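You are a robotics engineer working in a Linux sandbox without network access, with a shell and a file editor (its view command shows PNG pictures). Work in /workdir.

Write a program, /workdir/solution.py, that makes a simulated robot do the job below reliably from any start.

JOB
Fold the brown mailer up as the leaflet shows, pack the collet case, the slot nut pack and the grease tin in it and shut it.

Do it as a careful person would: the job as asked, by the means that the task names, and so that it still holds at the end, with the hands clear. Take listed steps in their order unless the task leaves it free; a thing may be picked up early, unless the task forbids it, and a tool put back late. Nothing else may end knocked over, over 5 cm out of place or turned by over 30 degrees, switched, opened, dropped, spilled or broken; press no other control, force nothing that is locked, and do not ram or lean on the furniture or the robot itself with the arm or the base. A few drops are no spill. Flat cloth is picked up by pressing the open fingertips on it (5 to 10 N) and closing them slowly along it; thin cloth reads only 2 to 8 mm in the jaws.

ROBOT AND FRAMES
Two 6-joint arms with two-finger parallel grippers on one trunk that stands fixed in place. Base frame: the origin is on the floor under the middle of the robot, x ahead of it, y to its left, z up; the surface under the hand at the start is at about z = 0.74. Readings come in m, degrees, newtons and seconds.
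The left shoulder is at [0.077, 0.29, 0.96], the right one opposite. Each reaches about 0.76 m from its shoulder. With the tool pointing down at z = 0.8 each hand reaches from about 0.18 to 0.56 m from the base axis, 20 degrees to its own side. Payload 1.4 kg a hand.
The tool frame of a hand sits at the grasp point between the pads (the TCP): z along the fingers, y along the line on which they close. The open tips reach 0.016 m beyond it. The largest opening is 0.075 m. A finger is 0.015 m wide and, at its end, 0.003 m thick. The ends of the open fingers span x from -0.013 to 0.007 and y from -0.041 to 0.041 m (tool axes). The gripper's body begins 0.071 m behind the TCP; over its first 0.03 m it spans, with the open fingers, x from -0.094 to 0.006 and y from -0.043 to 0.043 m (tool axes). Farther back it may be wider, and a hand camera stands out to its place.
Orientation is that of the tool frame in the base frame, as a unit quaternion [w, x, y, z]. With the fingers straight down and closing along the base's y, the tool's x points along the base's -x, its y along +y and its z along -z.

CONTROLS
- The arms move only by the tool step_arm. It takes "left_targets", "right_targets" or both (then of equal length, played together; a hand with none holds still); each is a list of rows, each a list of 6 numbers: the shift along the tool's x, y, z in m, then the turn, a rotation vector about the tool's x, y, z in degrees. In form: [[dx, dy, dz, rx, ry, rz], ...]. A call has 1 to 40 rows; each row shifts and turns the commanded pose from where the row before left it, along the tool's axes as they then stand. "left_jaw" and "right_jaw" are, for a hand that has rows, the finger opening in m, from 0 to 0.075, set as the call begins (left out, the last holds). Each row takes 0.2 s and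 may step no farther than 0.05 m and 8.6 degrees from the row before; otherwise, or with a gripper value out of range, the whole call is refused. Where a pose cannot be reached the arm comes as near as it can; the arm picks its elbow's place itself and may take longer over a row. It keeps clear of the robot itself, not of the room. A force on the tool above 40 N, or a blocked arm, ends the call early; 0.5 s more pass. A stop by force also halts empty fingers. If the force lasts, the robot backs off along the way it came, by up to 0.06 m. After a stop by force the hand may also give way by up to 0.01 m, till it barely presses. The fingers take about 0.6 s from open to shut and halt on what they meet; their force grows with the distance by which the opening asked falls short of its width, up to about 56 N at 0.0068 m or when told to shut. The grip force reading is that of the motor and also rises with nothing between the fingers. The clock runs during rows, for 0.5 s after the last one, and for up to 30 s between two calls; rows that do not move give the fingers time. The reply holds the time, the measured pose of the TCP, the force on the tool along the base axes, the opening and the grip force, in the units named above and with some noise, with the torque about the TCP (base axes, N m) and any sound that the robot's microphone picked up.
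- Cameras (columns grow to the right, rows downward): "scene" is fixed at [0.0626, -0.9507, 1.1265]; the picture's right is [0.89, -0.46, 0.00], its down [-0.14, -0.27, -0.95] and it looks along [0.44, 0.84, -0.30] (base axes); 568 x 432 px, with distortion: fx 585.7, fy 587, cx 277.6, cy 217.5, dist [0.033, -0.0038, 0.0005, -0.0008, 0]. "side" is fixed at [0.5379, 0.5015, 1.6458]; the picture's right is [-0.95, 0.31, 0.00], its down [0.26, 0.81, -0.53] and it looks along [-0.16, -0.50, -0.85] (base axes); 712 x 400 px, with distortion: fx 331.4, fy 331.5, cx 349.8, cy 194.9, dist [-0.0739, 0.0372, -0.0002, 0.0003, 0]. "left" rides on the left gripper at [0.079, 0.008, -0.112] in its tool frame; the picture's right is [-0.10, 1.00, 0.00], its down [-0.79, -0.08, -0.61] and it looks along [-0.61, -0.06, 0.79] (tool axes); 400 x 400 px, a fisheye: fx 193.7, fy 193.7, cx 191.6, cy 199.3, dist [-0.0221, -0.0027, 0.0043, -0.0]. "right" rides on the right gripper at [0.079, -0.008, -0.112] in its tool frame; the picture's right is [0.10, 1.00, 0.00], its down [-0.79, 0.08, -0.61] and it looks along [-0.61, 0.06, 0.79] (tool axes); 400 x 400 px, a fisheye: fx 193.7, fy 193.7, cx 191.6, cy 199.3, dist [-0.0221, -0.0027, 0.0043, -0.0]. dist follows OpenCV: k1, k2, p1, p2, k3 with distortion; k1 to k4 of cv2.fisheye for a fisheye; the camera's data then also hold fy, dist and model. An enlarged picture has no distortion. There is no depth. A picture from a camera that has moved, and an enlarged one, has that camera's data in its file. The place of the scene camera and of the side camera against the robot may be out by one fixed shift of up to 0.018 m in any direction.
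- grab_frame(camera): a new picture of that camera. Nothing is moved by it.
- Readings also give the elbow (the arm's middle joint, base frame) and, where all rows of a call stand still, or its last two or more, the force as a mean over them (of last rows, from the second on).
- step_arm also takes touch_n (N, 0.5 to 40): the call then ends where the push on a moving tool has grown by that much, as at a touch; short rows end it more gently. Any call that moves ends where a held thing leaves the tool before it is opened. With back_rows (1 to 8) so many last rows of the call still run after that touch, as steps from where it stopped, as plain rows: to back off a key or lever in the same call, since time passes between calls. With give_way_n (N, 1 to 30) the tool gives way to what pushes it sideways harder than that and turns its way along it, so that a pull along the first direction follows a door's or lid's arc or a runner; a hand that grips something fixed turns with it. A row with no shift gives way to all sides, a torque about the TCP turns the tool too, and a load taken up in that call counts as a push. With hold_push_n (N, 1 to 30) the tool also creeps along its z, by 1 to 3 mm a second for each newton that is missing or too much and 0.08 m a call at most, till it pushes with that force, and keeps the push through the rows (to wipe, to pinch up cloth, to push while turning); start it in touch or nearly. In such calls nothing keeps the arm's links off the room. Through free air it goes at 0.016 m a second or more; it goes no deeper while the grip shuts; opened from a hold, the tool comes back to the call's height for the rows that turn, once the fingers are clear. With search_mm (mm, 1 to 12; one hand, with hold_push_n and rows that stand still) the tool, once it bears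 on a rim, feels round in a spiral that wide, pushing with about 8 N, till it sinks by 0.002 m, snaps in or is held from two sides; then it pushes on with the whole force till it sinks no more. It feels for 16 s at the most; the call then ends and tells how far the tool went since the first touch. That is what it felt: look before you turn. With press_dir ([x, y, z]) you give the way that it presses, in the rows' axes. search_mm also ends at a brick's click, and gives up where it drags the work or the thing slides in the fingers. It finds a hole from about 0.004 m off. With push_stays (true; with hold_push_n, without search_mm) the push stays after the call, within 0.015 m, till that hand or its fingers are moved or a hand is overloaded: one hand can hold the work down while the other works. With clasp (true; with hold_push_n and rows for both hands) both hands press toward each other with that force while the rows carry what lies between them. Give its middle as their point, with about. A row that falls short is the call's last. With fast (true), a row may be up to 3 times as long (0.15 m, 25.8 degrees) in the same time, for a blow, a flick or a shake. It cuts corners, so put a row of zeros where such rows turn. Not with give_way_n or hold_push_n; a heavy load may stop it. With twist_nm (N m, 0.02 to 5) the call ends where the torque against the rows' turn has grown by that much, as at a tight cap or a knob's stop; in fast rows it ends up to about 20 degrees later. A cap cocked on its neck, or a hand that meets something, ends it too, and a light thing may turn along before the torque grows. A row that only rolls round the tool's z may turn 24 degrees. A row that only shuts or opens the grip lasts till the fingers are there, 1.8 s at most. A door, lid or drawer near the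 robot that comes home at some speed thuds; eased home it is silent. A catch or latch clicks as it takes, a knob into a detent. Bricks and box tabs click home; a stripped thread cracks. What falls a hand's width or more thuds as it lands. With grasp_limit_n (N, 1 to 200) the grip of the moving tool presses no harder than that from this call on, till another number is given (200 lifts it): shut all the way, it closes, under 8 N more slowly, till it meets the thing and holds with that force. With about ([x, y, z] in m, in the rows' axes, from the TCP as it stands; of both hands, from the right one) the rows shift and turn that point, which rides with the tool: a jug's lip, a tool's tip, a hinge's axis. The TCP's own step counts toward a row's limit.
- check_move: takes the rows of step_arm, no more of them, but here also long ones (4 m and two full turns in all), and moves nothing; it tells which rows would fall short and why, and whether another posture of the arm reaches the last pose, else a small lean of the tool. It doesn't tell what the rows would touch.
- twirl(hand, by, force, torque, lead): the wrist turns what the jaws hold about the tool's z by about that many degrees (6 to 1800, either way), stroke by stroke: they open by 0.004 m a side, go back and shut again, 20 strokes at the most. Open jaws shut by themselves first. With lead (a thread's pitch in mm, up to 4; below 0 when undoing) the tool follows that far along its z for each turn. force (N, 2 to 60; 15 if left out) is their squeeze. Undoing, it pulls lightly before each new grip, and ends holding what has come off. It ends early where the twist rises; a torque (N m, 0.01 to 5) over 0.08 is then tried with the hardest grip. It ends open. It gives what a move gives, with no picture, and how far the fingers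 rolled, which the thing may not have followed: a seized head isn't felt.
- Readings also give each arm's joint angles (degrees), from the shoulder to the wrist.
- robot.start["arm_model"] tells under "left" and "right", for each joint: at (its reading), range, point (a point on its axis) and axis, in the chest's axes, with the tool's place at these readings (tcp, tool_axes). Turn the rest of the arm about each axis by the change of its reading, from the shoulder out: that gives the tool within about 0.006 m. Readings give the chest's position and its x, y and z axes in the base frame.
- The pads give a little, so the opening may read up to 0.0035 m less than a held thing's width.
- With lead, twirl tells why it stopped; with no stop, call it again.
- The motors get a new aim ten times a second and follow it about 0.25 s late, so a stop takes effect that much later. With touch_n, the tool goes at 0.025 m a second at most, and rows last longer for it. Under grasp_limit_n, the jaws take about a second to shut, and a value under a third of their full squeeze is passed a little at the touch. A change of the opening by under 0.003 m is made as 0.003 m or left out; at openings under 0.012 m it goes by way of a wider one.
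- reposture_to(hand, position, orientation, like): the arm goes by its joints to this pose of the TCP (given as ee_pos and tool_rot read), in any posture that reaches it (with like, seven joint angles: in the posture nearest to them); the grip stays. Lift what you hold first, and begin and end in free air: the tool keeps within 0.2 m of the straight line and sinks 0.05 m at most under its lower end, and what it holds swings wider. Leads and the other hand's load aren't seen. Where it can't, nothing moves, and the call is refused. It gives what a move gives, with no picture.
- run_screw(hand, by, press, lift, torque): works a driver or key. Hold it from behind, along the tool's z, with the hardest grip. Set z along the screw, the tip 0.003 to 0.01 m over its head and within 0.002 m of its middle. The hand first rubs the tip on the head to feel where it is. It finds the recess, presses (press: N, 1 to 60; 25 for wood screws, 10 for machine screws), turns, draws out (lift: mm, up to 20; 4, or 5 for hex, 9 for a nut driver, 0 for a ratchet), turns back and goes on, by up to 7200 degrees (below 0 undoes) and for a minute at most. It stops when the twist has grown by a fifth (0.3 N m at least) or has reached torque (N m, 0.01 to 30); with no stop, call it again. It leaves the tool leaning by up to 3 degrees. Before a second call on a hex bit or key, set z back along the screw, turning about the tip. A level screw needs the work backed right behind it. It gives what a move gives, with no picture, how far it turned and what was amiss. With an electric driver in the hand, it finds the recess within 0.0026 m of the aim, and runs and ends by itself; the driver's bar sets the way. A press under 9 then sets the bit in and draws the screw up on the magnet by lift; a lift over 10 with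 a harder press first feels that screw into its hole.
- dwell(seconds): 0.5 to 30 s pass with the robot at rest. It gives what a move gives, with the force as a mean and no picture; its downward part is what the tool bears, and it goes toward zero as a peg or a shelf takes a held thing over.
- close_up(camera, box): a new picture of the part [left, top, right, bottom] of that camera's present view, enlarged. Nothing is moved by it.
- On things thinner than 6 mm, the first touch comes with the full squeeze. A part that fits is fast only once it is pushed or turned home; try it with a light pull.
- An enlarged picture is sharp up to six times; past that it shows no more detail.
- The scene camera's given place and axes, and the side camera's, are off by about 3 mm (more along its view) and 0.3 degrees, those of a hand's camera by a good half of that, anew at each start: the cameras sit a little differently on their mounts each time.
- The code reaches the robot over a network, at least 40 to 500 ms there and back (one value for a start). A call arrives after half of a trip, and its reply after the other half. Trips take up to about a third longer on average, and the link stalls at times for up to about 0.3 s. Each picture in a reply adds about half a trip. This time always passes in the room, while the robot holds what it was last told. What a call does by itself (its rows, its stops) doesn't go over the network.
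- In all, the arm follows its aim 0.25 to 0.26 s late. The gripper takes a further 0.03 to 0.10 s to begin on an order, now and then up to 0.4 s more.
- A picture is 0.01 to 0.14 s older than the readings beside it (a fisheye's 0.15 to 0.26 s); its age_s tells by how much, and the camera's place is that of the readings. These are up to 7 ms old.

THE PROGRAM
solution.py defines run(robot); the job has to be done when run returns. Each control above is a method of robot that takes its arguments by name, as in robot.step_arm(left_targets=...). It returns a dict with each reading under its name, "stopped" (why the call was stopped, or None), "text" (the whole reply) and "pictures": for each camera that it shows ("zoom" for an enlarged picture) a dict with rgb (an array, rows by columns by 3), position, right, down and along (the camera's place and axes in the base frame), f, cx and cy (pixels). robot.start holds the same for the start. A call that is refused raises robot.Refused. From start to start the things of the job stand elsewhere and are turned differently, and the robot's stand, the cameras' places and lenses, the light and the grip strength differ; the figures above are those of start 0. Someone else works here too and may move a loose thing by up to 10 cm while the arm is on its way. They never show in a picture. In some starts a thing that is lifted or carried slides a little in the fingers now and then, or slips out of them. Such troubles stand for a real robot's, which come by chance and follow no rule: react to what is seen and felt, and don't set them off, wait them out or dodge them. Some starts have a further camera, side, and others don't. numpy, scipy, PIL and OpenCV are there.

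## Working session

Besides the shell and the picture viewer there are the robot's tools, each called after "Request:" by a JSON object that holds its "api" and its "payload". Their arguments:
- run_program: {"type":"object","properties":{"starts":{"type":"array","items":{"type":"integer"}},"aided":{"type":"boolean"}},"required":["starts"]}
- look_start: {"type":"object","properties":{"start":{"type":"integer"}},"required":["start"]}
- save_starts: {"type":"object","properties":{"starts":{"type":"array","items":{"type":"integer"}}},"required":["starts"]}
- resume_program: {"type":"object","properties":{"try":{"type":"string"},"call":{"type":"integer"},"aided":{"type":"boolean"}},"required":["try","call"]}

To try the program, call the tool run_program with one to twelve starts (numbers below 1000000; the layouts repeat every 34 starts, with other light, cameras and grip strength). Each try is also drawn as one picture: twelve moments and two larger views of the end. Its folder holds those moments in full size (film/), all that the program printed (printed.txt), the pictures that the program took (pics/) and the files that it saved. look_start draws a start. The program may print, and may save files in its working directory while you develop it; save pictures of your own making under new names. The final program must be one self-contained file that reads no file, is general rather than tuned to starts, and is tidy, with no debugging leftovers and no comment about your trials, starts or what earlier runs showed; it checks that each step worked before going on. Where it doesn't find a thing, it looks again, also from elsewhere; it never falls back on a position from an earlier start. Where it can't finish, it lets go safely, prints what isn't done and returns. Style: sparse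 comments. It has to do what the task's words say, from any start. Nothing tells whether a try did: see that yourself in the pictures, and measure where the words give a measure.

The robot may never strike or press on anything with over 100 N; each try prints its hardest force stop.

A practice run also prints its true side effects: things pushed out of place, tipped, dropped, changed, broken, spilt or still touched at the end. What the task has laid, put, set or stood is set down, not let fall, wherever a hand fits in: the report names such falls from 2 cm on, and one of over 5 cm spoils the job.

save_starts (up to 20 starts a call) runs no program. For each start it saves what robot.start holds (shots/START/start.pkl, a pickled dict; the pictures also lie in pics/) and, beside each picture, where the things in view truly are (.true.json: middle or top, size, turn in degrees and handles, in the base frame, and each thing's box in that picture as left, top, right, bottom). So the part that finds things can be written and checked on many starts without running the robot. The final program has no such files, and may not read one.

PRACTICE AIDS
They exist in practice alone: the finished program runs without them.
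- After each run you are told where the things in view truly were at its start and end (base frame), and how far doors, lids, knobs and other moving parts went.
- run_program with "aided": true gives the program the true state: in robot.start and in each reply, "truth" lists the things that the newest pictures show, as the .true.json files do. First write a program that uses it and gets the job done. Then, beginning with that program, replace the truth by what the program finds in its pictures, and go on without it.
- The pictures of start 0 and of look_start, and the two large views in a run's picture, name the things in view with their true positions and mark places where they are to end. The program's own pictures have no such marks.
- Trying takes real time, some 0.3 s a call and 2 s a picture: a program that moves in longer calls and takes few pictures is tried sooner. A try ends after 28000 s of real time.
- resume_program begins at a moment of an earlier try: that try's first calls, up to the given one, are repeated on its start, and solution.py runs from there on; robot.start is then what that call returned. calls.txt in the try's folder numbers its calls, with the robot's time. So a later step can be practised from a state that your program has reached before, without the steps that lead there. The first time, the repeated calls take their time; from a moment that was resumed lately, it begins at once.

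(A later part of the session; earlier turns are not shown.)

Request:
{"api": "run_program", "payload": {"starts": [660,661,662,663,664,665,666,667,668,669,670]}}

```text
start 660: the program ran to its end; ended at 992 s after 805 calls; force stops 0; side effects: none; picture: runs/183_start660/film.png
truly, at the start (base frame, m): brown mailer middle [0.471, 0.086, 0.741], turned -106.0 degrees; collet case middle [0.407, -0.242, 0.75], turned 123.0 degrees; brown mailer inside top [0.474, 0.084, 0.743], turned -106.0 degrees; slot nut pack middle [0.565, -0.134, 0.751], turned -53.0 degrees; grease tin middle [0.515, 0.403, 0.749], turned 63.0 degrees; brown mailer front wall middle [0.393, 0.108, 0.741], turned to 0.0 degrees (shut 90.0, open 0.0); brown mailer left front ear middle [0.426, 0.216, 0.741], turned to -0.0 degrees (shut 90.0, open 0.0); brown mailer right front ear middle [0.363, -0.002, 0.741], turned to -0.0 degrees (shut 90.0, open 0.0); brown mailer right inner wall middle [0.421, -0.087, 0.741], turned to 0.0 degrees (shut 90.0, open 0.0); brown mailer right wall top middle [0.429, -0.059, 0.741], turned to 0.0 degrees (shut 90.0, open 0.0); brown mailer right outer wall middle [0.438, -0.03, 0.741], turned to -0.0 degrees (shut 90.0, open 0.0); brown mailer left outer wall middle [0.504, 0.201, 0.741], turned to -0.0 degrees (shut 90.0, open 0.0); brown mailer left wall top middle [0.512, 0.23, 0.741], turned to 0.0 degrees (shut 90.0, open 0.0); brown mailer left inner wall middle [0.52, 0.258, 0.741], turned to 0.0 degrees (shut 90.0, open 0.0); brown mailer right back ear middle [0.516, -0.045, 0.741], turned to 0.0 degrees (shut 90.0, open 0.0); brown mailer back wall middle [0.548, 0.063, 0.741], turned to -0.0 degrees (shut 90.0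, open 0.0)
truly, at the end (base frame, m): brown mailer middle [0.396, 0.019, 0.741], turned -88.0 degrees; collet case middle [0.393, -0.032, 0.753], turned -179.0 degrees; brown mailer inside top [0.4, 0.019, 0.743], turned -88.0 degrees; slot nut pack middle [0.389, 0.074, 0.754], turned -2.0 degrees; grease tin middle [0.388, 0.023, 0.752], turned 66.0 degrees; brown mailer left wall top middle [0.394, 0.109, 0.794], turned to 93.3 degrees (shut 90.0, open 0.0); brown mailer left front ear middle [0.363, 0.108, 0.767], turned to 89.5 degrees (shut 90.0, open 0.0); brown mailer left outer wall middle [0.394, 0.113, 0.768], turned to 89.5 degrees (shut 90.0, open 0.0); brown mailer left lid wing middle [0.394, 0.102, 0.773], turned to 88.7 degrees (shut 90.0, open 0.0); brown mailer left inner wall middle [0.394, 0.106, 0.768], turned to 85.9 degrees (shut 90.0, open 0.0); brown mailer left back ear middle [0.424, 0.11, 0.766], turned to 89.5 degrees (shut 90.0, open 0.0); brown mailer right wall top middle [0.399, -0.071, 0.794], turned to 93.6 degrees (shut 90.0, open 0.0); brown mailer right front ear middle [0.368, -0.072, 0.767], turned to 89.5 degrees (shut 90.0, open 0.0); brown mailer right outer wall middle [0.399, -0.074, 0.768], turned to 89.5 degrees (shut 90.0, open 0.0); brown mailer right inner wall middle [0.399, -0.067, 0.768], turned to 85.7 degrees (shut 90.0, open 0.0); brown mailer right lid wing middle [0.399, -0.063, 0.773], turned to 88.7 degrees (shut 90.0, open 0.0)
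truly, parts that move: brown mailer front wall turns from 90 (shut) to 0 (open) degrees: 0 at the start, 0 to 139.2 on the way, 89.2 at the end; brown mailer left front ear turns from 90 (shut) to 0 (open) degrees: -0 at the start, -5.6 to 143 on the way, 89.5 at the end; brown mailer right front ear turns from 90 (shut) to 0 (open) degrees: -0 at the start, -9.3 to 142.5 on the way, 89.5 at the end; brown mailer right inner wall turns from 90 (shut) to 0 (open) degrees: 0 at the start, -0.2 to 109.1 on the way, 85.7 at the end; brown mailer right wall top turns from 90 (shut) to 0 (open) degrees: 0 at the start, -0.3 to 95 on the way, 93.6 at the end; brown mailer right outer wall turns from 90 (shut) to 0 (open) degrees: -0 at the start, -0.2 to 90.5 on the way, 89.5 at the end; brown mailer left outer wall turns from 90 (shut) to 0 (open) degrees: -0 at the start, -5.6 to 90.5 on the way, 89.5 at the end; brown mailer left wall top turns from 90 (shut) to 0 (open) degrees: 0 at the start, -0.4 to 98.7 on the way, 93.3 at the end
The mailer is folded, packed and shut.

start 661: the program ran to its end; ended at 1210 s after 848 calls; force stops 0; side effects: none; picture: runs/183_start661/film.png
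truly, at the start (base frame, m): brown mailer middle [0.421, -0.093, 0.741], turned 23.0 degrees; collet case middle [0.416, -0.319, 0.75], turned 101.0 degrees; brown mailer inside top [0.419, -0.089, 0.743], turned 23.0 degrees; slot nut pack middle [0.337, -0.385, 0.751], turned 91.0 degrees; grease tin middle [0.332, 0.259, 0.749], turned 2.0 degrees; brown mailer left lid wing middle [0.265, 0.016, 0.741], turned to 0.0 degrees (shut 90.0, open 0.0); brown mailer lid middle [0.359, 0.054, 0.741], turned to -0.0 degrees (shut 90.0, open 0.0); brown mailer tuck flap middle [0.33, 0.123, 0.741], turned to -0.0 degrees (shut 90.0, open 0.0); brown mailer left back ear middle [0.286, -0.064, 0.741], turned to 0.0 degrees (shut 90.0, open 0.0); brown mailer back wall middle [0.39, -0.019, 0.741], turned to -0.0 degrees (shut 90.0, open 0.0); brown mailer left outer wall middle [0.31, -0.139, 0.741], turned to -0.0 degrees (shut 90.0, open 0.0); brown mailer right lid wing middle [0.452, 0.094, 0.741], turned to 0.0 degrees (shut 90.0, open 0.0); brown mailer left wall top middle [0.283, -0.151, 0.741], turned to -0.0 degrees (shut 90.0, open 0.0); brown mailer left inner wall middle [0.256, -0.162, 0.741], turned to -0.0 degrees (shut 90.0, open 0.0); brown mailer left front ear middle [0.347, -0.21, 0.741], turned to -0.0 degrees (shut 90.0, open 0.0); brown mailer right back ear middle [0.495, 0.024, 0.741], turned to 0.0 degrees (shut 90.0, open 0.0)
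truly, at the end (base frame, m): brown mailer middle [0.404, 0.025, 0.741], turned -87.0 degrees; collet case middle [0.406, -0.027, 0.753], turned -173.0 degrees; brown mailer inside top [0.408, 0.025, 0.743], turned -87.0 degrees; slot nut pack middle [0.396, 0.078, 0.754], turned -176.0 degrees; grease tin middle [0.392, 0.026, 0.752], turned 13.0 degrees; brown mailer left wall top middle [0.398, 0.115, 0.794], turned to 93.5 degrees (shut 90.0, open 0.0); brown mailer left front ear middle [0.367, 0.113, 0.767], turned to 89.5 degrees (shut 90.0, open 0.0); brown mailer left outer wall middle [0.398, 0.118, 0.768], turned to 89.5 degrees (shut 90.0, open 0.0); brown mailer left lid wing middle [0.399, 0.107, 0.773], turned to 88.7 degrees (shut 90.0, open 0.0); brown mailer left inner wall middle [0.398, 0.111, 0.768], turned to 85.8 degrees (shut 90.0, open 0.0); brown mailer left back ear middle [0.428, 0.117, 0.766], turned to 89.5 degrees (shut 90.0, open 0.0); brown mailer right wall top middle [0.409, -0.065, 0.794], turned to 93.5 degrees (shut 90.0, open 0.0); brown mailer right outer wall middle [0.409, -0.069, 0.768], turned to 89.5 degrees (shut 90.0, open 0.0); brown mailer right inner wall middle [0.409, -0.061, 0.768], turned to 85.8 degrees (shut 90.0, open 0.0); brown mailer right lid wing middle [0.408, -0.057, 0.773], turned to 88.7 degrees (shut 90.0, open 0.0); brown mailer right back ear middle [0.439, -0.063, 0.766], turned to 89.5 degrees (shut 90.0, open 0.0)
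truly, parts that move: brown mailer left lid wing turns from 90 (shut) to 0 (open) degrees: 0 at the start, -6.4 to 92.1 on the way, 88.7 at the end; brown mailer lid turns from 90 (shut) to 0 (open) degrees: -0 at the start, -1.5 to 91.1 on the way, 91.1 at the end; brown mailer tuck flap turns from 90 (shut) to 0 (open) degrees: -0 at the start, -0.1 to 136.4 on the way, 88.4 at the end; brown mailer left back ear turns from 90 (shut) to 0 (open) degrees: 0 at the start, -5.1 to 131.9 on the way, 89.5 at the end; brown mailer back wall turns from 90 (shut) to 0 (open) degrees: -0 at the start, -0.1 to 91.5 on the way, 91.4 at the end; brown mailer left outer wall turns from 90 (shut) to 0 (open) degrees: -0 at the start, -1.2 to 90.5 on the way, 89.5 at the end; brown mailer right lid wing turns from 90 (shut) to 0 (open) degrees: 0 at the start, 0 to 89.9 on the way, 88.7 at the end; brown mailer left wall top turns from 90 (shut) to 0 (open) degrees: -0 at the start, -0 to 95 on the way, 93.5 at the end
bringing the mailer into place: a finger slips off the edge
bringing the mailer into place: a finger slips off the edge
The mailer is folded, packed and shut.

start 662: the program ran to its end; ended at 1087 s after 965 calls; force stops 0; side effects: none; picture: runs/183_start662/film.png
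truly, at the start (base frame, m): brown mailer middle [0.466, 0.046, 0.741], turned -156.0 degrees; collet case middle [0.487, -0.252, 0.75], turned -88.0 degrees; brown mailer inside top [0.468, 0.043, 0.743], turned -156.0 degrees; slot nut pack middle [0.407, -0.246, 0.751], turned 85.0 degrees; grease tin middle [0.347, 0.173, 0.749], turned 97.0 degrees; brown mailer right front ear middle [0.33, 0.073, 0.741], turned to -0.0 degrees (shut 90.0, open 0.0); brown mailer front wall middle [0.434, 0.12, 0.741], turned to 0.0 degrees (shut 90.0, open 0.0); brown mailer right outer wall middle [0.356, -0.002, 0.741], turned to -0.0 degrees (shut 90.0, open 0.0); brown mailer right wall top middle [0.329, -0.014, 0.741], turned to 0.0 degrees (shut 90.0, open 0.0); brown mailer right inner wall middle [0.302, -0.026, 0.741], turned to 0.0 degrees (shut 90.0, open 0.0); brown mailer right back ear middle [0.395, -0.072, 0.741], turned to 0.0 degrees (shut 90.0, open 0.0); brown mailer right lid wing middle [0.439, -0.141, 0.741], turned to 0.0 degrees (shut 90.0, open 0.0); brown mailer left front ear middle [0.538, 0.165, 0.741], turned to -0.0 degrees (shut 90.0, open 0.0); brown mailer back wall middle [0.499, -0.027, 0.741], turned to -0.0 degrees (shut 90.0, open 0.0); brown mailer left outer wall middle [0.576, 0.095, 0.741], turned to -0.0 degrees (shut 90.0, open 0.0); brown mailer left wall top middle [0.603, 0.107, 0.741], turned to 0.0 degrees (shut 90.0, open 0.0)
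truly, at the end (base frame, m): brown mailer middle [0.407, 0.031, 0.741], turned -88.0 degrees; collet case middle [0.408, -0.021, 0.753], turned -179.0 degrees; brown mailer inside top [0.411, 0.031, 0.743], turned -88.0 degrees; slot nut pack middle [0.398, 0.084, 0.754], turned 2.0 degrees; grease tin middle [0.397, 0.033, 0.752], turned 71.0 degrees; brown mailer left wall top middle [0.405, 0.121, 0.794], turned to 93.4 degrees (shut 90.0, open 0.0); brown mailer left front ear middle [0.374, 0.12, 0.767], turned to 89.5 degrees (shut 90.0, open 0.0); brown mailer left outer wall middle [0.405, 0.124, 0.768], turned to 89.5 degrees (shut 90.0, open 0.0); brown mailer left lid wing middle [0.405, 0.113, 0.773], turned to 88.7 degrees (shut 90.0, open 0.0); brown mailer left inner wall middle [0.405, 0.117, 0.768], turned to 85.8 degrees (shut 90.0, open 0.0); brown mailer left back ear middle [0.434, 0.122, 0.766], turned to 89.5 degrees (shut 90.0, open 0.0); brown mailer right wall top middle [0.41, -0.059, 0.794], turned to 93.4 degrees (shut 90.0, open 0.0); brown mailer right front ear middle [0.379, -0.06, 0.767], turned to 89.5 degrees (shut 90.0, open 0.0); brown mailer right outer wall middle [0.41, -0.063, 0.768], turned to 89.5 degrees (shut 90.0, open 0.0); brown mailer right inner wall middle [0.41, -0.056, 0.768], turned to 85.9 degrees (shut 90.0, open 0.0); brown mailer right lid wing middle [0.41, -0.052, 0.773], turned to 88.7 degrees (shut 90.0, open 0.0)
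truly, parts that move: brown mailer right front ear turns from 90 (shut) to 0 (open) degrees: -0 at the start, -9 to 144.2 on the way, 89.5 at the end; brown mailer front wall turns from 90 (shut) to 0 (open) degrees: 0 at the start, 0 to 139 on the way, 89.1 at the end; brown mailer right outer wall turns from 90 (shut) to 0 (open) degrees: -0 at the start, -0 to 90.5 on the way, 89.5 at the end; brown mailer right wall top turns from 90 (shut) to 0 (open) degrees: 0 at the start, 0 to 95 on the way, 93.4 at the end; brown mailer right inner wall turns from 90 (shut) to 0 (open) degrees: 0 at the start, 0 to 112.4 on the way, 85.9 at the end; brown mailer right back ear turns from 90 (shut) to 0 (open) degrees: 0 at the start, -0.9 to 134.6 on the way, 89.5 at the end; brown mailer right lid wing turns from 90 (shut) to 0 (open) degrees: 0 at the start, 0 to 90.4 on the way, 88.7 at the end; brown mailer left front ear turns from 90 (shut) to 0 (open) degrees: -0 at the start, -4.5 to 142.7 on the way, 89.5 at the end
The mailer is folded, packed and shut.

start 663: the program ran to its end; ended at 1133 s after 912 calls; force stops 0; side effects: none; picture: runs/183_start663/film.png
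truly, at the start (base frame, m): brown mailer middle [0.412, 0.118, 0.741], turned -18.0 degrees; collet case middle [0.312, -0.294, 0.75], turned -72.0 degrees; brown mailer inside top [0.414, 0.122, 0.743], turned -18.0 degrees; slot nut pack middle [0.395, -0.338, 0.751], turned -36.0 degrees; grease tin middle [0.286, 0.376, 0.749], turned -42.0 degrees; brown mailer left outer wall middle [0.298, 0.155, 0.741], turned to -0.0 degrees (shut 90.0, open 0.0); brown mailer left back ear middle [0.329, 0.228, 0.741], turned to 0.0 degrees (shut 90.0, open 0.0); brown mailer left wall top middle [0.27, 0.164, 0.741], turned to 0.0 degrees (shut 90.0, open 0.0); brown mailer back wall middle [0.437, 0.194, 0.741], turned to -0.0 degrees (shut 90.0, open 0.0); brown mailer left inner wall middle [0.242, 0.173, 0.741], turned to 0.0 degrees (shut 90.0, open 0.0); brown mailer left front ear middle [0.28, 0.077, 0.741], turned to -0.0 degrees (shut 90.0, open 0.0); brown mailer front wall middle [0.388, 0.041, 0.741], turned to 0.0 degrees (shut 90.0, open 0.0); brown mailer left lid wing middle [0.366, 0.302, 0.741], turned to 0.0 degrees (shut 90.0, open 0.0); brown mailer lid middle [0.462, 0.269, 0.741], turned to -0.0 degrees (shut 90.0, open 0.0); brown mailer right back ear middle [0.545, 0.158, 0.741], turned to 0.0 degrees (shut 90.0, open 0.0); brown mailer right outer wall middle [0.526, 0.081, 0.741], turned to -0.0 degrees (shut 90.0, open 0.0)
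truly, at the end (base frame, m): brown mailer middle [0.394, 0.03, 0.741], turned -87.0 degrees; collet case middle [0.391, -0.021, 0.753], turned 4.0 degrees; slot nut pack middle [0.384, 0.085, 0.754], turned 1.0 degrees; grease tin middle [0.386, 0.032, 0.752], turned 19.0 degrees; brown mailer left wall top middle [0.389, 0.12, 0.794], turned to 93.5 degrees (shut 90.0, open 0.0); brown mailer left front ear middle [0.358, 0.118, 0.767], turned to 89.5 degrees (shut 90.0, open 0.0); brown mailer left outer wall middle [0.389, 0.123, 0.768], turned to 89.5 degrees (shut 90.0, open 0.0); brown mailer left lid wing middle [0.39, 0.112, 0.773], turned to 88.7 degrees (shut 90.0, open 0.0); brown mailer left inner wall middle [0.389, 0.116, 0.768], turned to 85.8 degrees (shut 90.0, open 0.0); brown mailer left back ear middle [0.419, 0.121, 0.766], turned to 89.5 degrees (shut 90.0, open 0.0); brown mailer right wall top middle [0.399, -0.061, 0.794], turned to 94.6 degrees (shut 90.0, open 0.0); brown mailer right front ear middle [0.368, -0.062, 0.767], turned to 89.5 degrees (shut 90.0, open 0.0); brown mailer right outer wall middle [0.399, -0.064, 0.768], turned to 89.5 degrees (shut 90.0, open 0.0); leaflet middle [0.595, -0.462, 0.873], turned -89.0 degrees; brown mailer right inner wall middle [0.399, -0.057, 0.768], turned to 84.6 degrees (shut 90.0, open 0.0); brown mailer lid middle [0.394, 0.03, 0.792], turned to 91.1 degrees (shut 90.0, open 0.0)
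truly, parts that move: brown mailer left outer wall turns from 90 (shut) to 0 (open) degrees: -0 at the start, -3.2 to 90.7 on the way, 89.5 at the end; brown mailer left back ear turns from 90 (shut) to 0 (open) degrees: 0 at the start, -4.3 to 137.6 on the way, 89.5 at the end; brown mailer left wall top turns from 90 (shut) to 0 (open) degrees: 0 at the start, 0 to 98.8 on the way, 93.5 at the end; brown mailer back wall turns from 90 (shut) to 0 (open) degrees: -0 at the start, -0 to 91.5 on the way, 91.4 at the end; brown mailer left inner wall turns from 90 (shut) to 0 (open) degrees: 0 at the start, -0.1 to 111.1 on the way, 85.8 at the end; brown mailer left front ear turns from 90 (shut) to 0 (open) degrees: -0 at the start, -5.5 to 143.1 on the way, 89.5 at the end; brown mailer front wall turns from 90 (shut) to 0 (open) degrees: 0 at the start, 0 to 139.5 on the way, 89.1 at the end; brown mailer left lid wing turns from 90 (shut) to 0 (open) degrees: 0 at the start, -6.6 to 90.5 on the way, 88.7 at the end
The mailer is folded, packed and shut.

start 664: the program ran to its end; ended at 1314 s after 931 calls; force stops 0; side effects: none; picture: runs/183_start664/film.png
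truly, at the start (base frame, m): brown mailer middle [0.427, 0.1, 0.741], turned -114.0 degrees; collet case middle [0.368, -0.299, 0.75], turned 88.0 degrees; brown mailer inside top [0.431, 0.098, 0.743], turned -114.0 degrees; slot nut pack middle [0.328, -0.196, 0.751], turned -115.0 degrees; grease tin middle [0.41, 0.361, 0.749], turned 11.0 degrees; brown mailer right inner wall middle [0.354, -0.064, 0.741], turned to 0.0 degrees (shut 90.0, open 0.0); brown mailer right wall top middle [0.366, -0.037, 0.741], turned to 0.0 degrees (shut 90.0, open 0.0); brown mailer left front ear middle [0.401, 0.235, 0.741], turned to -0.0 degrees (shut 90.0, open 0.0); brown mailer front wall middle [0.354, 0.132, 0.741], turned to 0.0 degrees (shut 90.0, open 0.0); brown mailer right outer wall middle [0.378, -0.01, 0.741], turned to -0.0 degrees (shut 90.0, open 0.0); brown mailer right front ear middle [0.309, 0.028, 0.741], turned to -0.0 degrees (shut 90.0, open 0.0); brown mailer left outer wall middle [0.476, 0.209, 0.741], turned to -0.0 degrees (shut 90.0, open 0.0); brown mailer right back ear middle [0.453, -0.036, 0.741], turned to 0.0 degrees (shut 90.0, open 0.0); brown mailer left wall top middle [0.488, 0.236, 0.741], turned to 0.0 degrees (shut 90.0, open 0.0); brown mailer left inner wall middle [0.5, 0.263, 0.741], turned to 0.0 degrees (shut 90.0, open 0.0); brown mailer left back ear middle [0.546, 0.171, 0.741], turned to 0.0 degrees (shut 90.0, open 0.0)
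truly, at the end (base frame, m): brown mailer middle [0.411, 0.036, 0.741], turned -87.0 degrees; collet case middle [0.412, -0.018, 0.753], turned 3.0 degrees; brown mailer inside top [0.415, 0.036, 0.743], turned -87.0 degrees; slot nut pack middle [0.404, 0.089, 0.754], turned -179.0 degrees; grease tin middle [0.401, 0.035, 0.752], turned 12.0 degrees; brown mailer left wall top middle [0.407, 0.126, 0.794], turned to 93.5 degrees (shut 90.0, open 0.0); brown mailer left front ear middle [0.376, 0.125, 0.767], turned to 89.5 degrees (shut 90.0, open 0.0); brown mailer left outer wall middle [0.406, 0.129, 0.768], turned to 89.5 degrees (shut 90.0, open 0.0); brown mailer left lid wing middle [0.407, 0.118, 0.773], turned to 88.7 degrees (shut 90.0, open 0.0); brown mailer left inner wall middle [0.407, 0.122, 0.768], turned to 85.7 degrees (shut 90.0, open 0.0); leaflet middle [0.588, -0.371, 0.873], turned -80.0 degrees; brown mailer left back ear middle [0.436, 0.127, 0.766], turned to 89.5 degrees (shut 90.0, open 0.0); brown mailer right wall top middle [0.415, -0.054, 0.794], turned to 93.5 degrees (shut 90.0, open 0.0); brown mailer right outer wall middle [0.415, -0.057, 0.768], turned to 89.5 degrees (shut 90.0, open 0.0); brown mailer right inner wall middle [0.414, -0.05, 0.768], turned to 85.7 degrees (shut 90.0, open 0.0); brown mailer right lid wing middle [0.414, -0.046, 0.773], turned to 88.7 degrees (shut 90.0, open 0.0)
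truly, parts that move: brown mailer right inner wall turns from 90 (shut) to 0 (open) degrees: 0 at the start, 0 to 110.5 on the way, 85.7 at the end; brown mailer right wall top turns from 90 (shut) to 0 (open) degrees: 0 at the start, 0 to 95 on the way, 93.5 at the end; brown mailer left front ear turns from 90 (shut) to 0 (open) degrees: -0 at the start, -5.6 to 146 on the way, 89.5 at the end; brown mailer front wall turns from 90 (shut) to 0 (open) degrees: 0 at the start, 0 to 139.4 on the way, 89 at the end; brown mailer right outer wall turns from 90 (shut) to 0 (open) degrees: -0 at the start, -0.2 to 90.6 on the way, 89.5 at the end; brown mailer right front ear turns from 90 (shut) to 0 (open) degrees: -0 at the start, -9.8 to 144.7 on the way, 89.5 at the end; brown mailer left outer wall turns from 90 (shut) to 0 (open) degrees: -0 at the start, -4.7 to 90.5 on the way, 89.5 at the end; brown mailer right back ear turns from 90 (shut) to 0 (open) degrees: 0 at the start, -1 to 133.7 on the way, 89.5 at the end
raising the back wall: the finger slips off the edge
The mailer is folded, packed and shut.

start 665: the program ran to its end; ended at 966 s after 785 calls; force stops 0; side effects: none; picture: runs/183_start665/film.png
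truly, at the start (base frame, m): brown mailer middle [0.386, -0.059, 0.741], turned -74.0 degrees; collet case middle [0.352, -0.326, 0.75], turned -138.0 degrees; brown mailer inside top [0.389, -0.058, 0.743], turned -74.0 degrees; slot nut pack middle [0.366, -0.431, 0.751], turned -112.0 degrees; grease tin middle [0.261, 0.166, 0.749], turned 12.0 degrees; brown mailer left front ear middle [0.278, 0.029, 0.741], turned to -0.0 degrees (shut 90.0, open 0.0); brown mailer left outer wall middle [0.353, 0.057, 0.741], turned to -0.0 degrees (shut 90.0, open 0.0); brown mailer left wall top middle [0.345, 0.086, 0.741], turned to 0.0 degrees (shut 90.0, open 0.0); brown mailer left inner wall middle [0.337, 0.114, 0.741], turned to 0.0 degrees (shut 90.0, open 0.0); brown mailer front wall middle [0.308, -0.08, 0.741], turned to 0.0 degrees (shut 90.0, open 0.0); brown mailer left back ear middle [0.431, 0.072, 0.741], turned to 0.0 degrees (shut 90.0, open 0.0); brown mailer right front ear middle [0.34, -0.189, 0.741], turned to -0.0 degrees (shut 90.0, open 0.0); brown mailer back wall middle [0.463, -0.037, 0.741], turned to -0.0 degrees (shut 90.0, open 0.0); brown mailer right inner wall middle [0.434, -0.231, 0.741], turned to 0.0 degrees (shut 90.0, open 0.0); brown mailer right wall top middle [0.426, -0.203, 0.741], turned to 0.0 degrees (shut 90.0, open 0.0); brown mailer right outer wall middle [0.418, -0.174, 0.741], turned to -0.0 degrees (shut 90.0, open 0.0)
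truly, at the end (base frame, m): brown mailer middle [0.4, 0.024, 0.741], turned -88.0 degrees; collet case middle [0.402, -0.03, 0.753], turned -175.0 degrees; brown mailer inside top [0.404, 0.024, 0.743], turned -88.0 degrees; slot nut pack middle [0.391, 0.078, 0.754], turned 1.0 degrees; grease tin middle [0.39, 0.025, 0.752], turned 104.0 degrees; brown mailer left wall top middle [0.397, 0.114, 0.794], turned to 93.6 degrees (shut 90.0, open 0.0); brown mailer left front ear middle [0.367, 0.113, 0.767], turned to 89.5 degrees (shut 90.0, open 0.0); brown mailer left outer wall middle [0.397, 0.117, 0.768], turned to 89.5 degrees (shut 90.0, open 0.0); brown mailer left lid wing middle [0.398, 0.106, 0.773], turned to 88.7 degrees (shut 90.0, open 0.0); brown mailer left inner wall middle [0.398, 0.11, 0.768], turned to 85.7 degrees (shut 90.0, open 0.0); brown mailer left back ear middle [0.427, 0.115, 0.766], turned to 89.5 degrees (shut 90.0, open 0.0); brown mailer right wall top middle [0.403, -0.067, 0.794], turned to 93.5 degrees (shut 90.0, open 0.0); brown mailer right front ear middle [0.372, -0.067, 0.767], turned to 89.5 degrees (shut 90.0, open 0.0); brown mailer right outer wall middle [0.403, -0.07, 0.768], turned to 89.5 degrees (shut 90.0, open 0.0); brown mailer right inner wall middle [0.403, -0.063, 0.768], turned to 85.7 degrees (shut 90.0, open 0.0); brown mailer right lid wing middle [0.403, -0.059, 0.773], turned to 88.7 degrees (shut 90.0, open 0.0)
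truly, parts that move: brown mailer left front ear turns from 90 (shut) to 0 (open) degrees: -0 at the start, -5.8 to 144.6 on the way, 89.5 at the end; brown mailer left outer wall turns from 90 (shut) to 0 (open) degrees: -0 at the start, -3.4 to 90.7 on the way, 89.5 at the end; brown mailer left wall top turns from 90 (shut) to 0 (open) degrees: 0 at the start, -0.3 to 98.7 on the way, 93.6 at the end; brown mailer left inner wall turns from 90 (shut) to 0 (open) degrees: 0 at the start, -0.2 to 106.9 on the way, 85.7 at the end; brown mailer front wall turns from 90 (shut) to 0 (open) degrees: 0 at the start, 0 to 139.6 on the way, 89.1 at the end; brown mailer left back ear turns from 90 (shut) to 0 (open) degrees: 0 at the start, -4.6 to 133.9 on the way, 89.5 at the end; brown mailer right front ear turns from 90 (shut) to 0 (open) degrees: -0 at the start, -10.3 to 143.2 on the way, 89.5 at the end; brown mailer back wall turns from 90 (shut) to 0 (open) degrees: -0 at the start, -0 to 91.5 on the way, 91.4 at the end
The mailer is folded, packed and shut.

start 666: the program ran to its end; ended at 1135 s after 910 calls; force stops 0; side effects: none; picture: runs/183_start666/film.png
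truly, at the start (base frame, m): brown mailer middle [0.394, -0.172, 0.741], turned -45.0 degrees; collet case middle [0.29, -0.43, 0.75], turned 151.0 degrees; brown mailer inside top [0.397, -0.169, 0.743], turned -45.0 degrees; slot nut pack middle [0.32, -0.34, 0.751], turned 151.0 degrees; grease tin middle [0.322, 0.186, 0.749], turned 108.0 degrees; brown mailer left inner wall middle [0.268, -0.045, 0.741], turned to 0.0 degrees (shut 90.0, open 0.0); brown mailer left wall top middle [0.288, -0.066, 0.741], turned to 0.0 degrees (shut 90.0, open 0.0); brown mailer left outer wall middle [0.309, -0.087, 0.741], turned to -0.0 degrees (shut 90.0, open 0.0); brown mailer left back ear middle [0.37, -0.036, 0.741], turned to 0.0 degrees (shut 90.0, open 0.0); brown mailer left front ear middle [0.258, -0.147, 0.741], turned to -0.0 degrees (shut 90.0, open 0.0); brown mailer left lid wing middle [0.436, 0.013, 0.741], turned to 0.0 degrees (shut 90.0, open 0.0); brown mailer front wall middle [0.337, -0.229, 0.741], turned to 0.0 degrees (shut 90.0, open 0.0); brown mailer back wall middle [0.451, -0.115, 0.741], turned to -0.0 degrees (shut 90.0, open 0.0); brown mailer lid middle [0.507, -0.06, 0.741], turned to -0.0 degrees (shut 90.0, open 0.0); brown mailer right front ear middle [0.418, -0.308, 0.741], turned to -0.0 degrees (shut 90.0, open 0.0); brown mailer right outer wall middle [0.479, -0.257, 0.741], turned to -0.0 degrees (shut 90.0, open 0.0)
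truly, at the end (base frame, m): brown mailer middle [0.402, 0.035, 0.741], turned -89.0 degrees; collet case middle [0.397, -0.019, 0.753], turned -177.0 degrees; brown mailer inside top [0.406, 0.035, 0.743], turned -89.0 degrees; slot nut pack middle [0.392, 0.087, 0.754], turned 179.0 degrees; brown mailer left wall top middle [0.4, 0.125, 0.794], turned to 93.5 degrees (shut 90.0, open 0.0); brown mailer left front ear middle [0.37, 0.124, 0.767], turned to 89.5 degrees (shut 90.0, open 0.0); brown mailer left outer wall middle [0.4, 0.128, 0.768], turned to 89.5 degrees (shut 90.0, open 0.0); brown mailer left lid wing middle [0.401, 0.117, 0.773], turned to 88.7 degrees (shut 90.0, open 0.0); brown mailer left inner wall middle [0.4, 0.121, 0.768], turned to 85.8 degrees (shut 90.0, open 0.0); brown mailer left back ear middle [0.43, 0.125, 0.766], turned to 89.5 degrees (shut 90.0, open 0.0); brown mailer right wall top middle [0.404, -0.056, 0.794], turned to 93.3 degrees (shut 90.0, open 0.0); brown mailer right front ear middle [0.373, -0.056, 0.767], turned to 89.5 degrees (shut 90.0, open 0.0); brown mailer right outer wall middle [0.404, -0.059, 0.768], turned to 89.5 degrees (shut 90.0, open 0.0); brown mailer right inner wall middle [0.404, -0.052, 0.768], turned to 86.0 degrees (shut 90.0, open 0.0); brown mailer right lid wing middle [0.404, -0.048, 0.773], turned to 88.7 degrees (shut 90.0, open 0.0); brown mailer lid middle [0.402, 0.035, 0.792], turned to 91.1 degrees (shut 90.0, open 0.0)
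truly, parts that move: brown mailer left inner wall turns from 90 (shut) to 0 (open) degrees: 0 at the start, -0.1 to 106.3 on the way, 85.8 at the end; brown mailer left wall top turns from 90 (shut) to 0 (open) degrees: 0 at the start, -0.1 to 98.6 on the way, 93.5 at the end; brown mailer left outer wall turns from 90 (shut) to 0 (open) degrees: -0 at the start, -4.9 to 90.7 on the way, 89.5 at the end; brown mailer left back ear turns from 90 (shut) to 0 (open) degrees: 0 at the start, -3.8 to 132.7 on the way, 89.5 at the end; brown mailer left front ear turns from 90 (shut) to 0 (open) degrees: -0 at the start, -5.6 to 142.8 on the way, 89.5 at the end; brown mailer left lid wing turns from 90 (shut) to 0 (open) degrees: 0 at the start, -7.2 to 91.9 on the way, 88.7 at the end; brown mailer front wall turns from 90 (shut) to 0 (open) degrees: 0 at the start, 0 to 139.7 on the way, 89 at the end; brown mailer back wall turns from 90 (shut) to 0 (open) degrees: -0 at the start, -0 to 91.5 on the way, 91.4 at the end
bringing the mailer into place: a finger slips off the edge
The mailer is folded, packed and shut.

start 667: the program ran to its end; ended at 904 s after 782 calls; force stops 0; side effects: none; picture: runs/183_start667/film.png
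truly, at the start (base frame, m): brown mailer middle [0.497, 0.041, 0.741], turned -106.0 degrees; collet case middle [0.365, -0.292, 0.75], turned -133.0 degrees; brown mailer inside top [0.501, 0.04, 0.743], turned -106.0 degrees; slot nut pack middle [0.443, -0.323, 0.751], turned 101.0 degrees; grease tin middle [0.566, 0.313, 0.749], turned -154.0 degrees; brown mailer right front ear middle [0.389, -0.046, 0.741], turned to -0.0 degrees (shut 90.0, open 0.0); brown mailer right inner wall middle [0.447, -0.131, 0.741], turned to 0.0 degrees (shut 90.0, open 0.0); brown mailer right wall top middle [0.455, -0.103, 0.741], turned to 0.0 degrees (shut 90.0, open 0.0); brown mailer right outer wall middle [0.464, -0.074, 0.741], turned to -0.0 degrees (shut 90.0, open 0.0); brown mailer front wall middle [0.42, 0.064, 0.741], turned to 0.0 degrees (shut 90.0, open 0.0); brown mailer right back ear middle [0.542, -0.09, 0.741], turned to 0.0 degrees (shut 90.0, open 0.0); brown mailer back wall middle [0.574, 0.019, 0.741], turned to -0.0 degrees (shut 90.0, open 0.0); brown mailer right lid wing middle [0.623, -0.1, 0.741], turned to 0.0 degrees (shut 90.0, open 0.0); door lever middle [0.706, 0.661, 1.021], turned to -0.0 degrees (shut 0.0, open 40.0); brown mailer left front ear middle [0.452, 0.172, 0.741], turned to -0.0 degrees (shut 90.0, open 0.0); brown mailer left inner wall middle [0.546, 0.214, 0.741], turned to 0.0 degrees (shut 90.0, open 0.0)
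truly, at the end (base frame, m): brown mailer middle [0.398, 0.024, 0.741], turned -88.0 degrees; collet case middle [0.398, -0.03, 0.753], turned -172.0 degrees; brown mailer inside top [0.402, 0.024, 0.743], turned -88.0 degrees; slot nut pack middle [0.393, 0.077, 0.754], turned -178.0 degrees; grease tin middle [0.388, 0.022, 0.752], turned -149.0 degrees; brown mailer left wall top middle [0.396, 0.114, 0.794], turned to 93.6 degrees (shut 90.0, open 0.0); brown mailer left front ear middle [0.365, 0.113, 0.767], turned to 89.5 degrees (shut 90.0, open 0.0); brown mailer left outer wall middle [0.396, 0.118, 0.768], turned to 89.5 degrees (shut 90.0, open 0.0); brown mailer left lid wing middle [0.396, 0.107, 0.773], turned to 88.7 degrees (shut 90.0, open 0.0); brown mailer left inner wall middle [0.396, 0.111, 0.768], turned to 85.6 degrees (shut 90.0, open 0.0); brown mailer left back ear middle [0.426, 0.115, 0.766], turned to 89.5 degrees (shut 90.0, open 0.0); brown mailer right wall top middle [0.401, -0.066, 0.794], turned to 93.5 degrees (shut 90.0, open 0.0); brown mailer right front ear middle [0.37, -0.067, 0.767], turned to 89.5 degrees (shut 90.0, open 0.0); brown mailer right outer wall middle [0.401, -0.069, 0.768], turned to 89.5 degrees (shut 90.0, open 0.0); brown mailer right inner wall middle [0.401, -0.062, 0.768], turned to 85.8 degrees (shut 90.0, open 0.0); brown mailer right lid wing middle [0.401, -0.058, 0.773], turned to 88.7 degrees (shut 90.0, open 0.0)
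truly, parts that move: brown mailer right front ear turns from 90 (shut) to 0 (open) degrees: -0 at the start, -10.1 to 142.3 on the way, 89.5 at the end; brown mailer right inner wall turns from 90 (shut) to 0 (open) degrees: 0 at the start, -0.2 to 109.5 on the way, 85.8 at the end; brown mailer right wall top turns from 90 (shut) to 0 (open) degrees: 0 at the start, -0.3 to 95 on the way, 93.5 at the end; brown mailer right outer wall turns from 90 (shut) to 0 (open) degrees: -0 at the start, -0.2 to 90.5 on the way, 89.5 at the end; brown mailer front wall turns from 90 (shut) to 0 (open) degrees: 0 at the start, 0 to 139.5 on the way, 89.1 at the end; brown mailer right back ear turns from 90 (shut) to 0 (open) degrees: 0 at the start, -0.8 to 135 on the way, 89.5 at the end; brown mailer back wall turns from 90 (shut) to 0 (open) degrees: -0 at the start, -0 to 91.5 on the way, 91.4 at the end; brown mailer right lid wing turns from 90 (shut) to 0 (open) degrees: 0 at the start, 0 to 91.3 on the way, 88.7 at the end
carrying the collet case: stopped in row 4 (right hand): the held thing left the tool; the commanded pose is now the measured one
The mailer is folded, packed and shut.

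start 668: the program ran to its end; ended at 1144 s after 885 calls; force stops 0; side effects: none; picture: runs/183_start668/film.png
truly, at the start (base frame, m): brown mailer middle [0.352, 0.064, 0.741], turned -93.0 degrees; collet case middle [0.297, -0.332, 0.75], turned 36.0 degrees; brown mailer inside top [0.356, 0.064, 0.743], turned -93.0 degrees; slot nut pack middle [0.28, -0.158, 0.751], turned -6.0 degrees; grease tin middle [0.47, 0.343, 0.749], turned 100.0 degrees; brown mailer left outer wall middle [0.357, 0.184, 0.741], turned to -0.0 degrees (shut 90.0, open 0.0); brown mailer left wall top middle [0.359, 0.214, 0.741], turned to 0.0 degrees (shut 90.0, open 0.0); brown mailer left inner wall middle [0.36, 0.243, 0.741], turned to 0.0 degrees (shut 90.0, open 0.0); brown mailer left back ear middle [0.436, 0.174, 0.741], turned to 0.0 degrees (shut 90.0, open 0.0); brown mailer left front ear middle [0.278, 0.181, 0.741], turned to -0.0 degrees (shut 90.0, open 0.0); brown mailer back wall middle [0.432, 0.061, 0.741], turned to -0.0 degrees (shut 90.0, open 0.0); brown mailer front wall middle [0.272, 0.068, 0.741], turned to 0.0 degrees (shut 90.0, open 0.0); brown mailer left lid wing middle [0.517, 0.158, 0.741], turned to 0.0 degrees (shut 90.0, open 0.0); brown mailer right inner wall middle [0.344, -0.115, 0.741], turned to 0.0 degrees (shut 90.0, open 0.0); brown mailer right wall top middle [0.345, -0.085, 0.741], turned to 0.0 degrees (shut 90.0, open 0.0); brown mailer right outer wall middle [0.347, -0.056, 0.741], turned to -0.0 degrees (shut 90.0, open 0.0)
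truly, at the end (base frame, m): brown mailer middle [0.404, 0.029, 0.741], turned -89.0 degrees; collet case middle [0.402, -0.028, 0.753], turned 2.0 degrees; brown mailer inside top [0.408, 0.029, 0.743], turned -89.0 degrees; slot nut pack middle [0.4, 0.083, 0.754], turned 1.0 degrees; grease tin middle [0.392, 0.028, 0.752], turned 100.0 degrees; leaflet middle [0.52, -0.313, 0.873], turned -111.0 degrees; brown mailer left wall top middle [0.402, 0.119, 0.794], turned to 93.5 degrees (shut 90.0, open 0.0); brown mailer left front ear middle [0.372, 0.118, 0.767], turned to 89.5 degrees (shut 90.0, open 0.0); brown mailer left outer wall middle [0.402, 0.122, 0.768], turned to 89.5 degrees (shut 90.0, open 0.0); brown mailer left lid wing middle [0.403, 0.111, 0.773], turned to 88.7 degrees (shut 90.0, open 0.0); brown mailer left inner wall middle [0.403, 0.115, 0.768], turned to 85.7 degrees (shut 90.0, open 0.0); brown mailer left back ear middle [0.432, 0.12, 0.766], turned to 89.5 degrees (shut 90.0, open 0.0); brown mailer right wall top middle [0.406, -0.061, 0.794], turned to 93.3 degrees (shut 90.0, open 0.0); brown mailer right outer wall middle [0.406, -0.065, 0.768], turned to 89.5 degrees (shut 90.0, open 0.0); brown mailer lid middle [0.405, 0.029, 0.792], turned to 91.1 degrees (shut 90.0, open 0.0); brown mailer right inner wall middle [0.406, -0.058, 0.768], turned to 86.0 degrees (shut 90.0, open 0.0)
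truly, parts that move: brown mailer left outer wall turns from 90 (shut) to 0 (open) degrees: -0 at the start, -1.8 to 90.7 on the way, 89.5 at the end; brown mailer left wall top turns from 90 (shut) to 0 (open) degrees: 0 at the start, -0.2 to 98.5 on the way, 93.5 at the end; brown mailer left inner wall turns from 90 (shut) to 0 (open) degrees: 0 at the start, -0.2 to 106.4 on the way, 85.7 at the end; brown mailer left back ear turns from 90 (shut) to 0 (open) degrees: 0 at the start, -2.2 to 134.3 on the way, 89.5 at the end; brown mailer left front ear turns from 90 (shut) to 0 (open) degrees: -0 at the start, -6 to 149.5 on the way, 89.5 at the end; brown mailer back wall turns from 90 (shut) to 0 (open) degrees: -0 at the start, -0 to 91.5 on the way, 91.4 at the end; brown mailer front wall turns from 90 (shut) to 0 (open) degrees: 0 at the start, 0 to 139.6 on the way, 89.1 at the end; brown mailer left lid wing turns from 90 (shut) to 0 (open) degrees: 0 at the start, -7.1 to 90.4 on the way, 88.7 at the end
The mailer is folded, packed and shut.

start 669: the program ran to its end; ended at 1330 s after 1013 calls; force stops 0; side effects: none; picture: runs/183_start669/film.png
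truly, at the start (base frame, m): brown mailer middle [0.562, 0.044, 0.741], turned 112.0 degrees; collet case middle [0.43, -0.187, 0.75], turned 170.0 degrees; brown mailer inside top [0.558, 0.043, 0.743], turned 112.0 degrees; slot nut pack middle [0.442, -0.283, 0.751], turned 119.0 degrees; grease tin middle [0.354, 0.423, 0.749], turned 92.0 degrees; brown mailer tuck flap middle [0.344, -0.044, 0.741], turned to -0.0 degrees (shut 90.0, open 0.0); brown mailer left lid wing middle [0.451, -0.11, 0.741], turned to 0.0 degrees (shut 90.0, open 0.0); brown mailer lid middle [0.414, -0.015, 0.741], turned to -0.0 degrees (shut 90.0, open 0.0); brown mailer right lid wing middle [0.375, 0.078, 0.741], turned to 0.0 degrees (shut 90.0, open 0.0); brown mailer right back ear middle [0.446, 0.12, 0.741], turned to 0.0 degrees (shut 90.0, open 0.0); brown mailer back wall middle [0.487, 0.014, 0.741], turned to -0.0 degrees (shut 90.0, open 0.0); brown mailer left back ear middle [0.531, -0.09, 0.741], turned to 0.0 degrees (shut 90.0, open 0.0); brown mailer right inner wall middle [0.495, 0.21, 0.741], turned to 0.0 degrees (shut 90.0, open 0.0); brown mailer right wall top middle [0.506, 0.183, 0.741], turned to 0.0 degrees (shut 90.0, open 0.0); brown mailer right outer wall middle [0.517, 0.156, 0.741], turned to -0.0 degrees (shut 90.0, open 0.0); brown mailer left outer wall middle [0.607, -0.067, 0.741], turned to -0.0 degrees (shut 90.0, open 0.0)
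truly, at the end (base frame, m): brown mailer middle [0.399, 0.03, 0.741], turned -87.0 degrees; collet case middle [0.401, -0.023, 0.753], turned -177.0 degrees; brown mailer inside top [0.403, 0.03, 0.743], turned -87.0 degrees; slot nut pack middle [0.392, 0.085, 0.754], turned -177.0 degrees; grease tin middle [0.388, 0.032, 0.752], turned 96.0 degrees; brown mailer left wall top middle [0.395, 0.12, 0.794], turned to 93.6 degrees (shut 90.0, open 0.0); brown mailer left front ear middle [0.364, 0.119, 0.767], turned to 89.5 degrees (shut 90.0, open 0.0); brown mailer left outer wall middle [0.395, 0.124, 0.768], turned to 89.5 degrees (shut 90.0, open 0.0); brown mailer left lid wing middle [0.395, 0.113, 0.773], turned to 88.7 degrees (shut 90.0, open 0.0); brown mailer left inner wall middle [0.395, 0.116, 0.768], turned to 85.6 degrees (shut 90.0, open 0.0); brown mailer left back ear middle [0.425, 0.122, 0.766], turned to 89.5 degrees (shut 90.0, open 0.0); brown mailer right wall top middle [0.403, -0.06, 0.794], turned to 93.4 degrees (shut 90.0, open 0.0); brown mailer right outer wall middle [0.403, -0.063, 0.768], turned to 89.5 degrees (shut 90.0, open 0.0); brown mailer lid middle [0.399, 0.03, 0.792], turned to 91.1 degrees (shut 90.0, open 0.0); brown mailer right inner wall middle [0.403, -0.056, 0.768], turned to 85.8 degrees (shut 90.0, open 0.0); brown mailer right lid wing middle [0.403, -0.052, 0.773], turned to 88.7 degrees (shut 90.0, open 0.0)
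truly, parts that move: brown mailer tuck flap turns from 90 (shut) to 0 (open) degrees: -0 at the start, -0 to 136.6 on the way, 88.4 at the end; brown mailer left lid wing turns from 90 (shut) to 0 (open) degrees: 0 at the start, -5.8 to 89.9 on the way, 88.7 at the end; brown mailer lid turns from 90 (shut) to 0 (open) degrees: -0 at the start, -1.4 to 91.1 on the way, 91.1 at the end; brown mailer right lid wing turns from 90 (shut) to 0 (open) degrees: 0 at the start, -0.1 to 91.9 on the way, 88.7 at the end; brown mailer right back ear turns from 90 (shut) to 0 (open) degrees: 0 at the start, -1.2 to 134.7 on the way, 89.5 at the end; brown mailer back wall turns from 90 (shut) to 0 (open) degrees: -0 at the start, -0.1 to 91.5 on the way, 91.4 at the end; brown mailer left back ear turns from 90 (shut) to 0 (open) degrees: 0 at the start, -4.2 to 132.8 on the way, 89.5 at the end; brown mailer right inner wall turns from 90 (shut) to 0 (open) degrees: 0 at the start, 0 to 109.4 on the way, 85.8 at the end
bringing the mailer into place: a finger slips off the edge
bringing the mailer into place: a finger slips off the edge
bringing the mailer into place: a finger slips off the edge
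bringing the mailer into place: a finger slips off the edge
The mailer is folded, packed and shut.

start 670: the program ran to its end; ended at 1313 s after 954 calls; force stops 0; side effects: none; picture: runs/183_start670/film.png
truly, at the start (base frame, m): brown mailer middle [0.498, 0.036, 0.741], turned -31.0 degrees; collet case middle [0.424, -0.156, 0.75], turned 157.0 degrees; brown mailer inside top [0.5, 0.039, 0.743], turned -31.0 degrees; slot nut pack middle [0.52, -0.168, 0.751], turned -5.0 degrees; grease tin middle [0.371, 0.281, 0.749], turned 132.0 degrees; brown mailer left inner wall middle [0.344, 0.129, 0.741], turned to 0.0 degrees (shut 90.0, open 0.0); brown mailer left wall top middle [0.369, 0.113, 0.741], turned to 0.0 degrees (shut 90.0, open 0.0); brown mailer left back ear middle [0.441, 0.162, 0.741], turned to 0.0 degrees (shut 90.0, open 0.0); brown mailer left outer wall middle [0.395, 0.098, 0.741], turned to -0.0 degrees (shut 90.0, open 0.0); brown mailer left lid wing middle [0.494, 0.226, 0.741], turned to 0.0 degrees (shut 90.0, open 0.0); brown mailer left front ear middle [0.36, 0.027, 0.741], turned to -0.0 degrees (shut 90.0, open 0.0); brown mailer front wall middle [0.456, -0.033, 0.741], turned to 0.0 degrees (shut 90.0, open 0.0); brown mailer back wall middle [0.539, 0.105, 0.741], turned to -0.0 degrees (shut 90.0, open 0.0); brown mailer lid middle [0.58, 0.172, 0.741], turned to -0.0 degrees (shut 90.0, open 0.0); brown mailer right front ear middle [0.554, -0.09, 0.741], turned to -0.0 degrees (shut 90.0, open 0.0); brown mailer tuck flap middle [0.619, 0.237, 0.741], turned to -0.0 degrees (shut 90.0, open 0.0)
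truly, at the end (base frame, m): brown mailer middle [0.405, 0.034, 0.741], turned -90.0 degrees; collet case middle [0.401, -0.018, 0.753], turned 180.0 degrees; brown mailer inside top [0.409, 0.034, 0.743], turned -90.0 degrees; slot nut pack middle [0.4, 0.09, 0.754], turned -5.0 degrees; grease tin middle [0.394, 0.037, 0.752], turned 132.0 degrees; brown mailer left wall top middle [0.405, 0.124, 0.794], turned to 93.3 degrees (shut 90.0, open 0.0); brown mailer left front ear middle [0.374, 0.124, 0.767], turned to 89.5 degrees (shut 90.0, open 0.0); brown mailer left outer wall middle [0.405, 0.127, 0.768], turned to 89.5 degrees (shut 90.0, open 0.0); brown mailer left lid wing middle [0.405, 0.116, 0.773], turned to 88.7 degrees (shut 90.0, open 0.0); brown mailer left inner wall middle [0.405, 0.12, 0.768], turned to 85.9 degrees (shut 90.0, open 0.0); brown mailer left back ear middle [0.435, 0.124, 0.766], turned to 89.5 degrees (shut 90.0, open 0.0); brown mailer right wall top middle [0.404, -0.056, 0.794], turned to 92.9 degrees (shut 90.0, open 0.0); brown mailer right front ear middle [0.373, -0.056, 0.767], turned to 89.5 degrees (shut 90.0, open 0.0); brown mailer right outer wall middle [0.404, -0.06, 0.768], turned to 89.5 degrees (shut 90.0, open 0.0); brown mailer lid middle [0.405, 0.034, 0.792], turned to 91.1 degrees (shut 90.0, open 0.0); brown mailer front wall middle [0.35, 0.034, 0.768], turned to 89.1 degrees (shut 90.0, open 0.0)
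truly, parts that move: brown mailer left inner wall turns from 90 (shut) to 0 (open) degrees: 0 at the start, -0.1 to 108.3 on the way, 85.9 at the end; brown mailer left wall top turns from 90 (shut) to 0 (open) degrees: 0 at the start, -0.1 to 95 on the way, 93.3 at the end; brown mailer left back ear turns from 90 (shut) to 0 (open) degrees: 0 at the start, -4.1 to 134.4 on the way, 89.5 at the end; brown mailer left outer wall turns from 90 (shut) to 0 (open) degrees: -0 at the start, -5.2 to 90.7 on the way, 89.5 at the end; brown mailer left lid wing turns from 90 (shut) to 0 (open) degrees: 0 at the start, -7.5 to 90 on the way, 88.7 at the end; brown mailer left front ear turns from 90 (shut) to 0 (open) degrees: -0 at the start, -6.1 to 140.4 on the way, 89.5 at the end; brown mailer front wall turns from 90 (shut) to 0 (open) degrees: 0 at the start, -0.1 to 139.3 on the way, 89.1 at the end; brown mailer back wall turns from 90 (shut) to 0 (open) degrees: -0 at the start, -0.1 to 91.5 on the way, 91.4 at the end
bringing the mailer into place: a finger slips off the edge
The mailer is folded, packed and shut.
```

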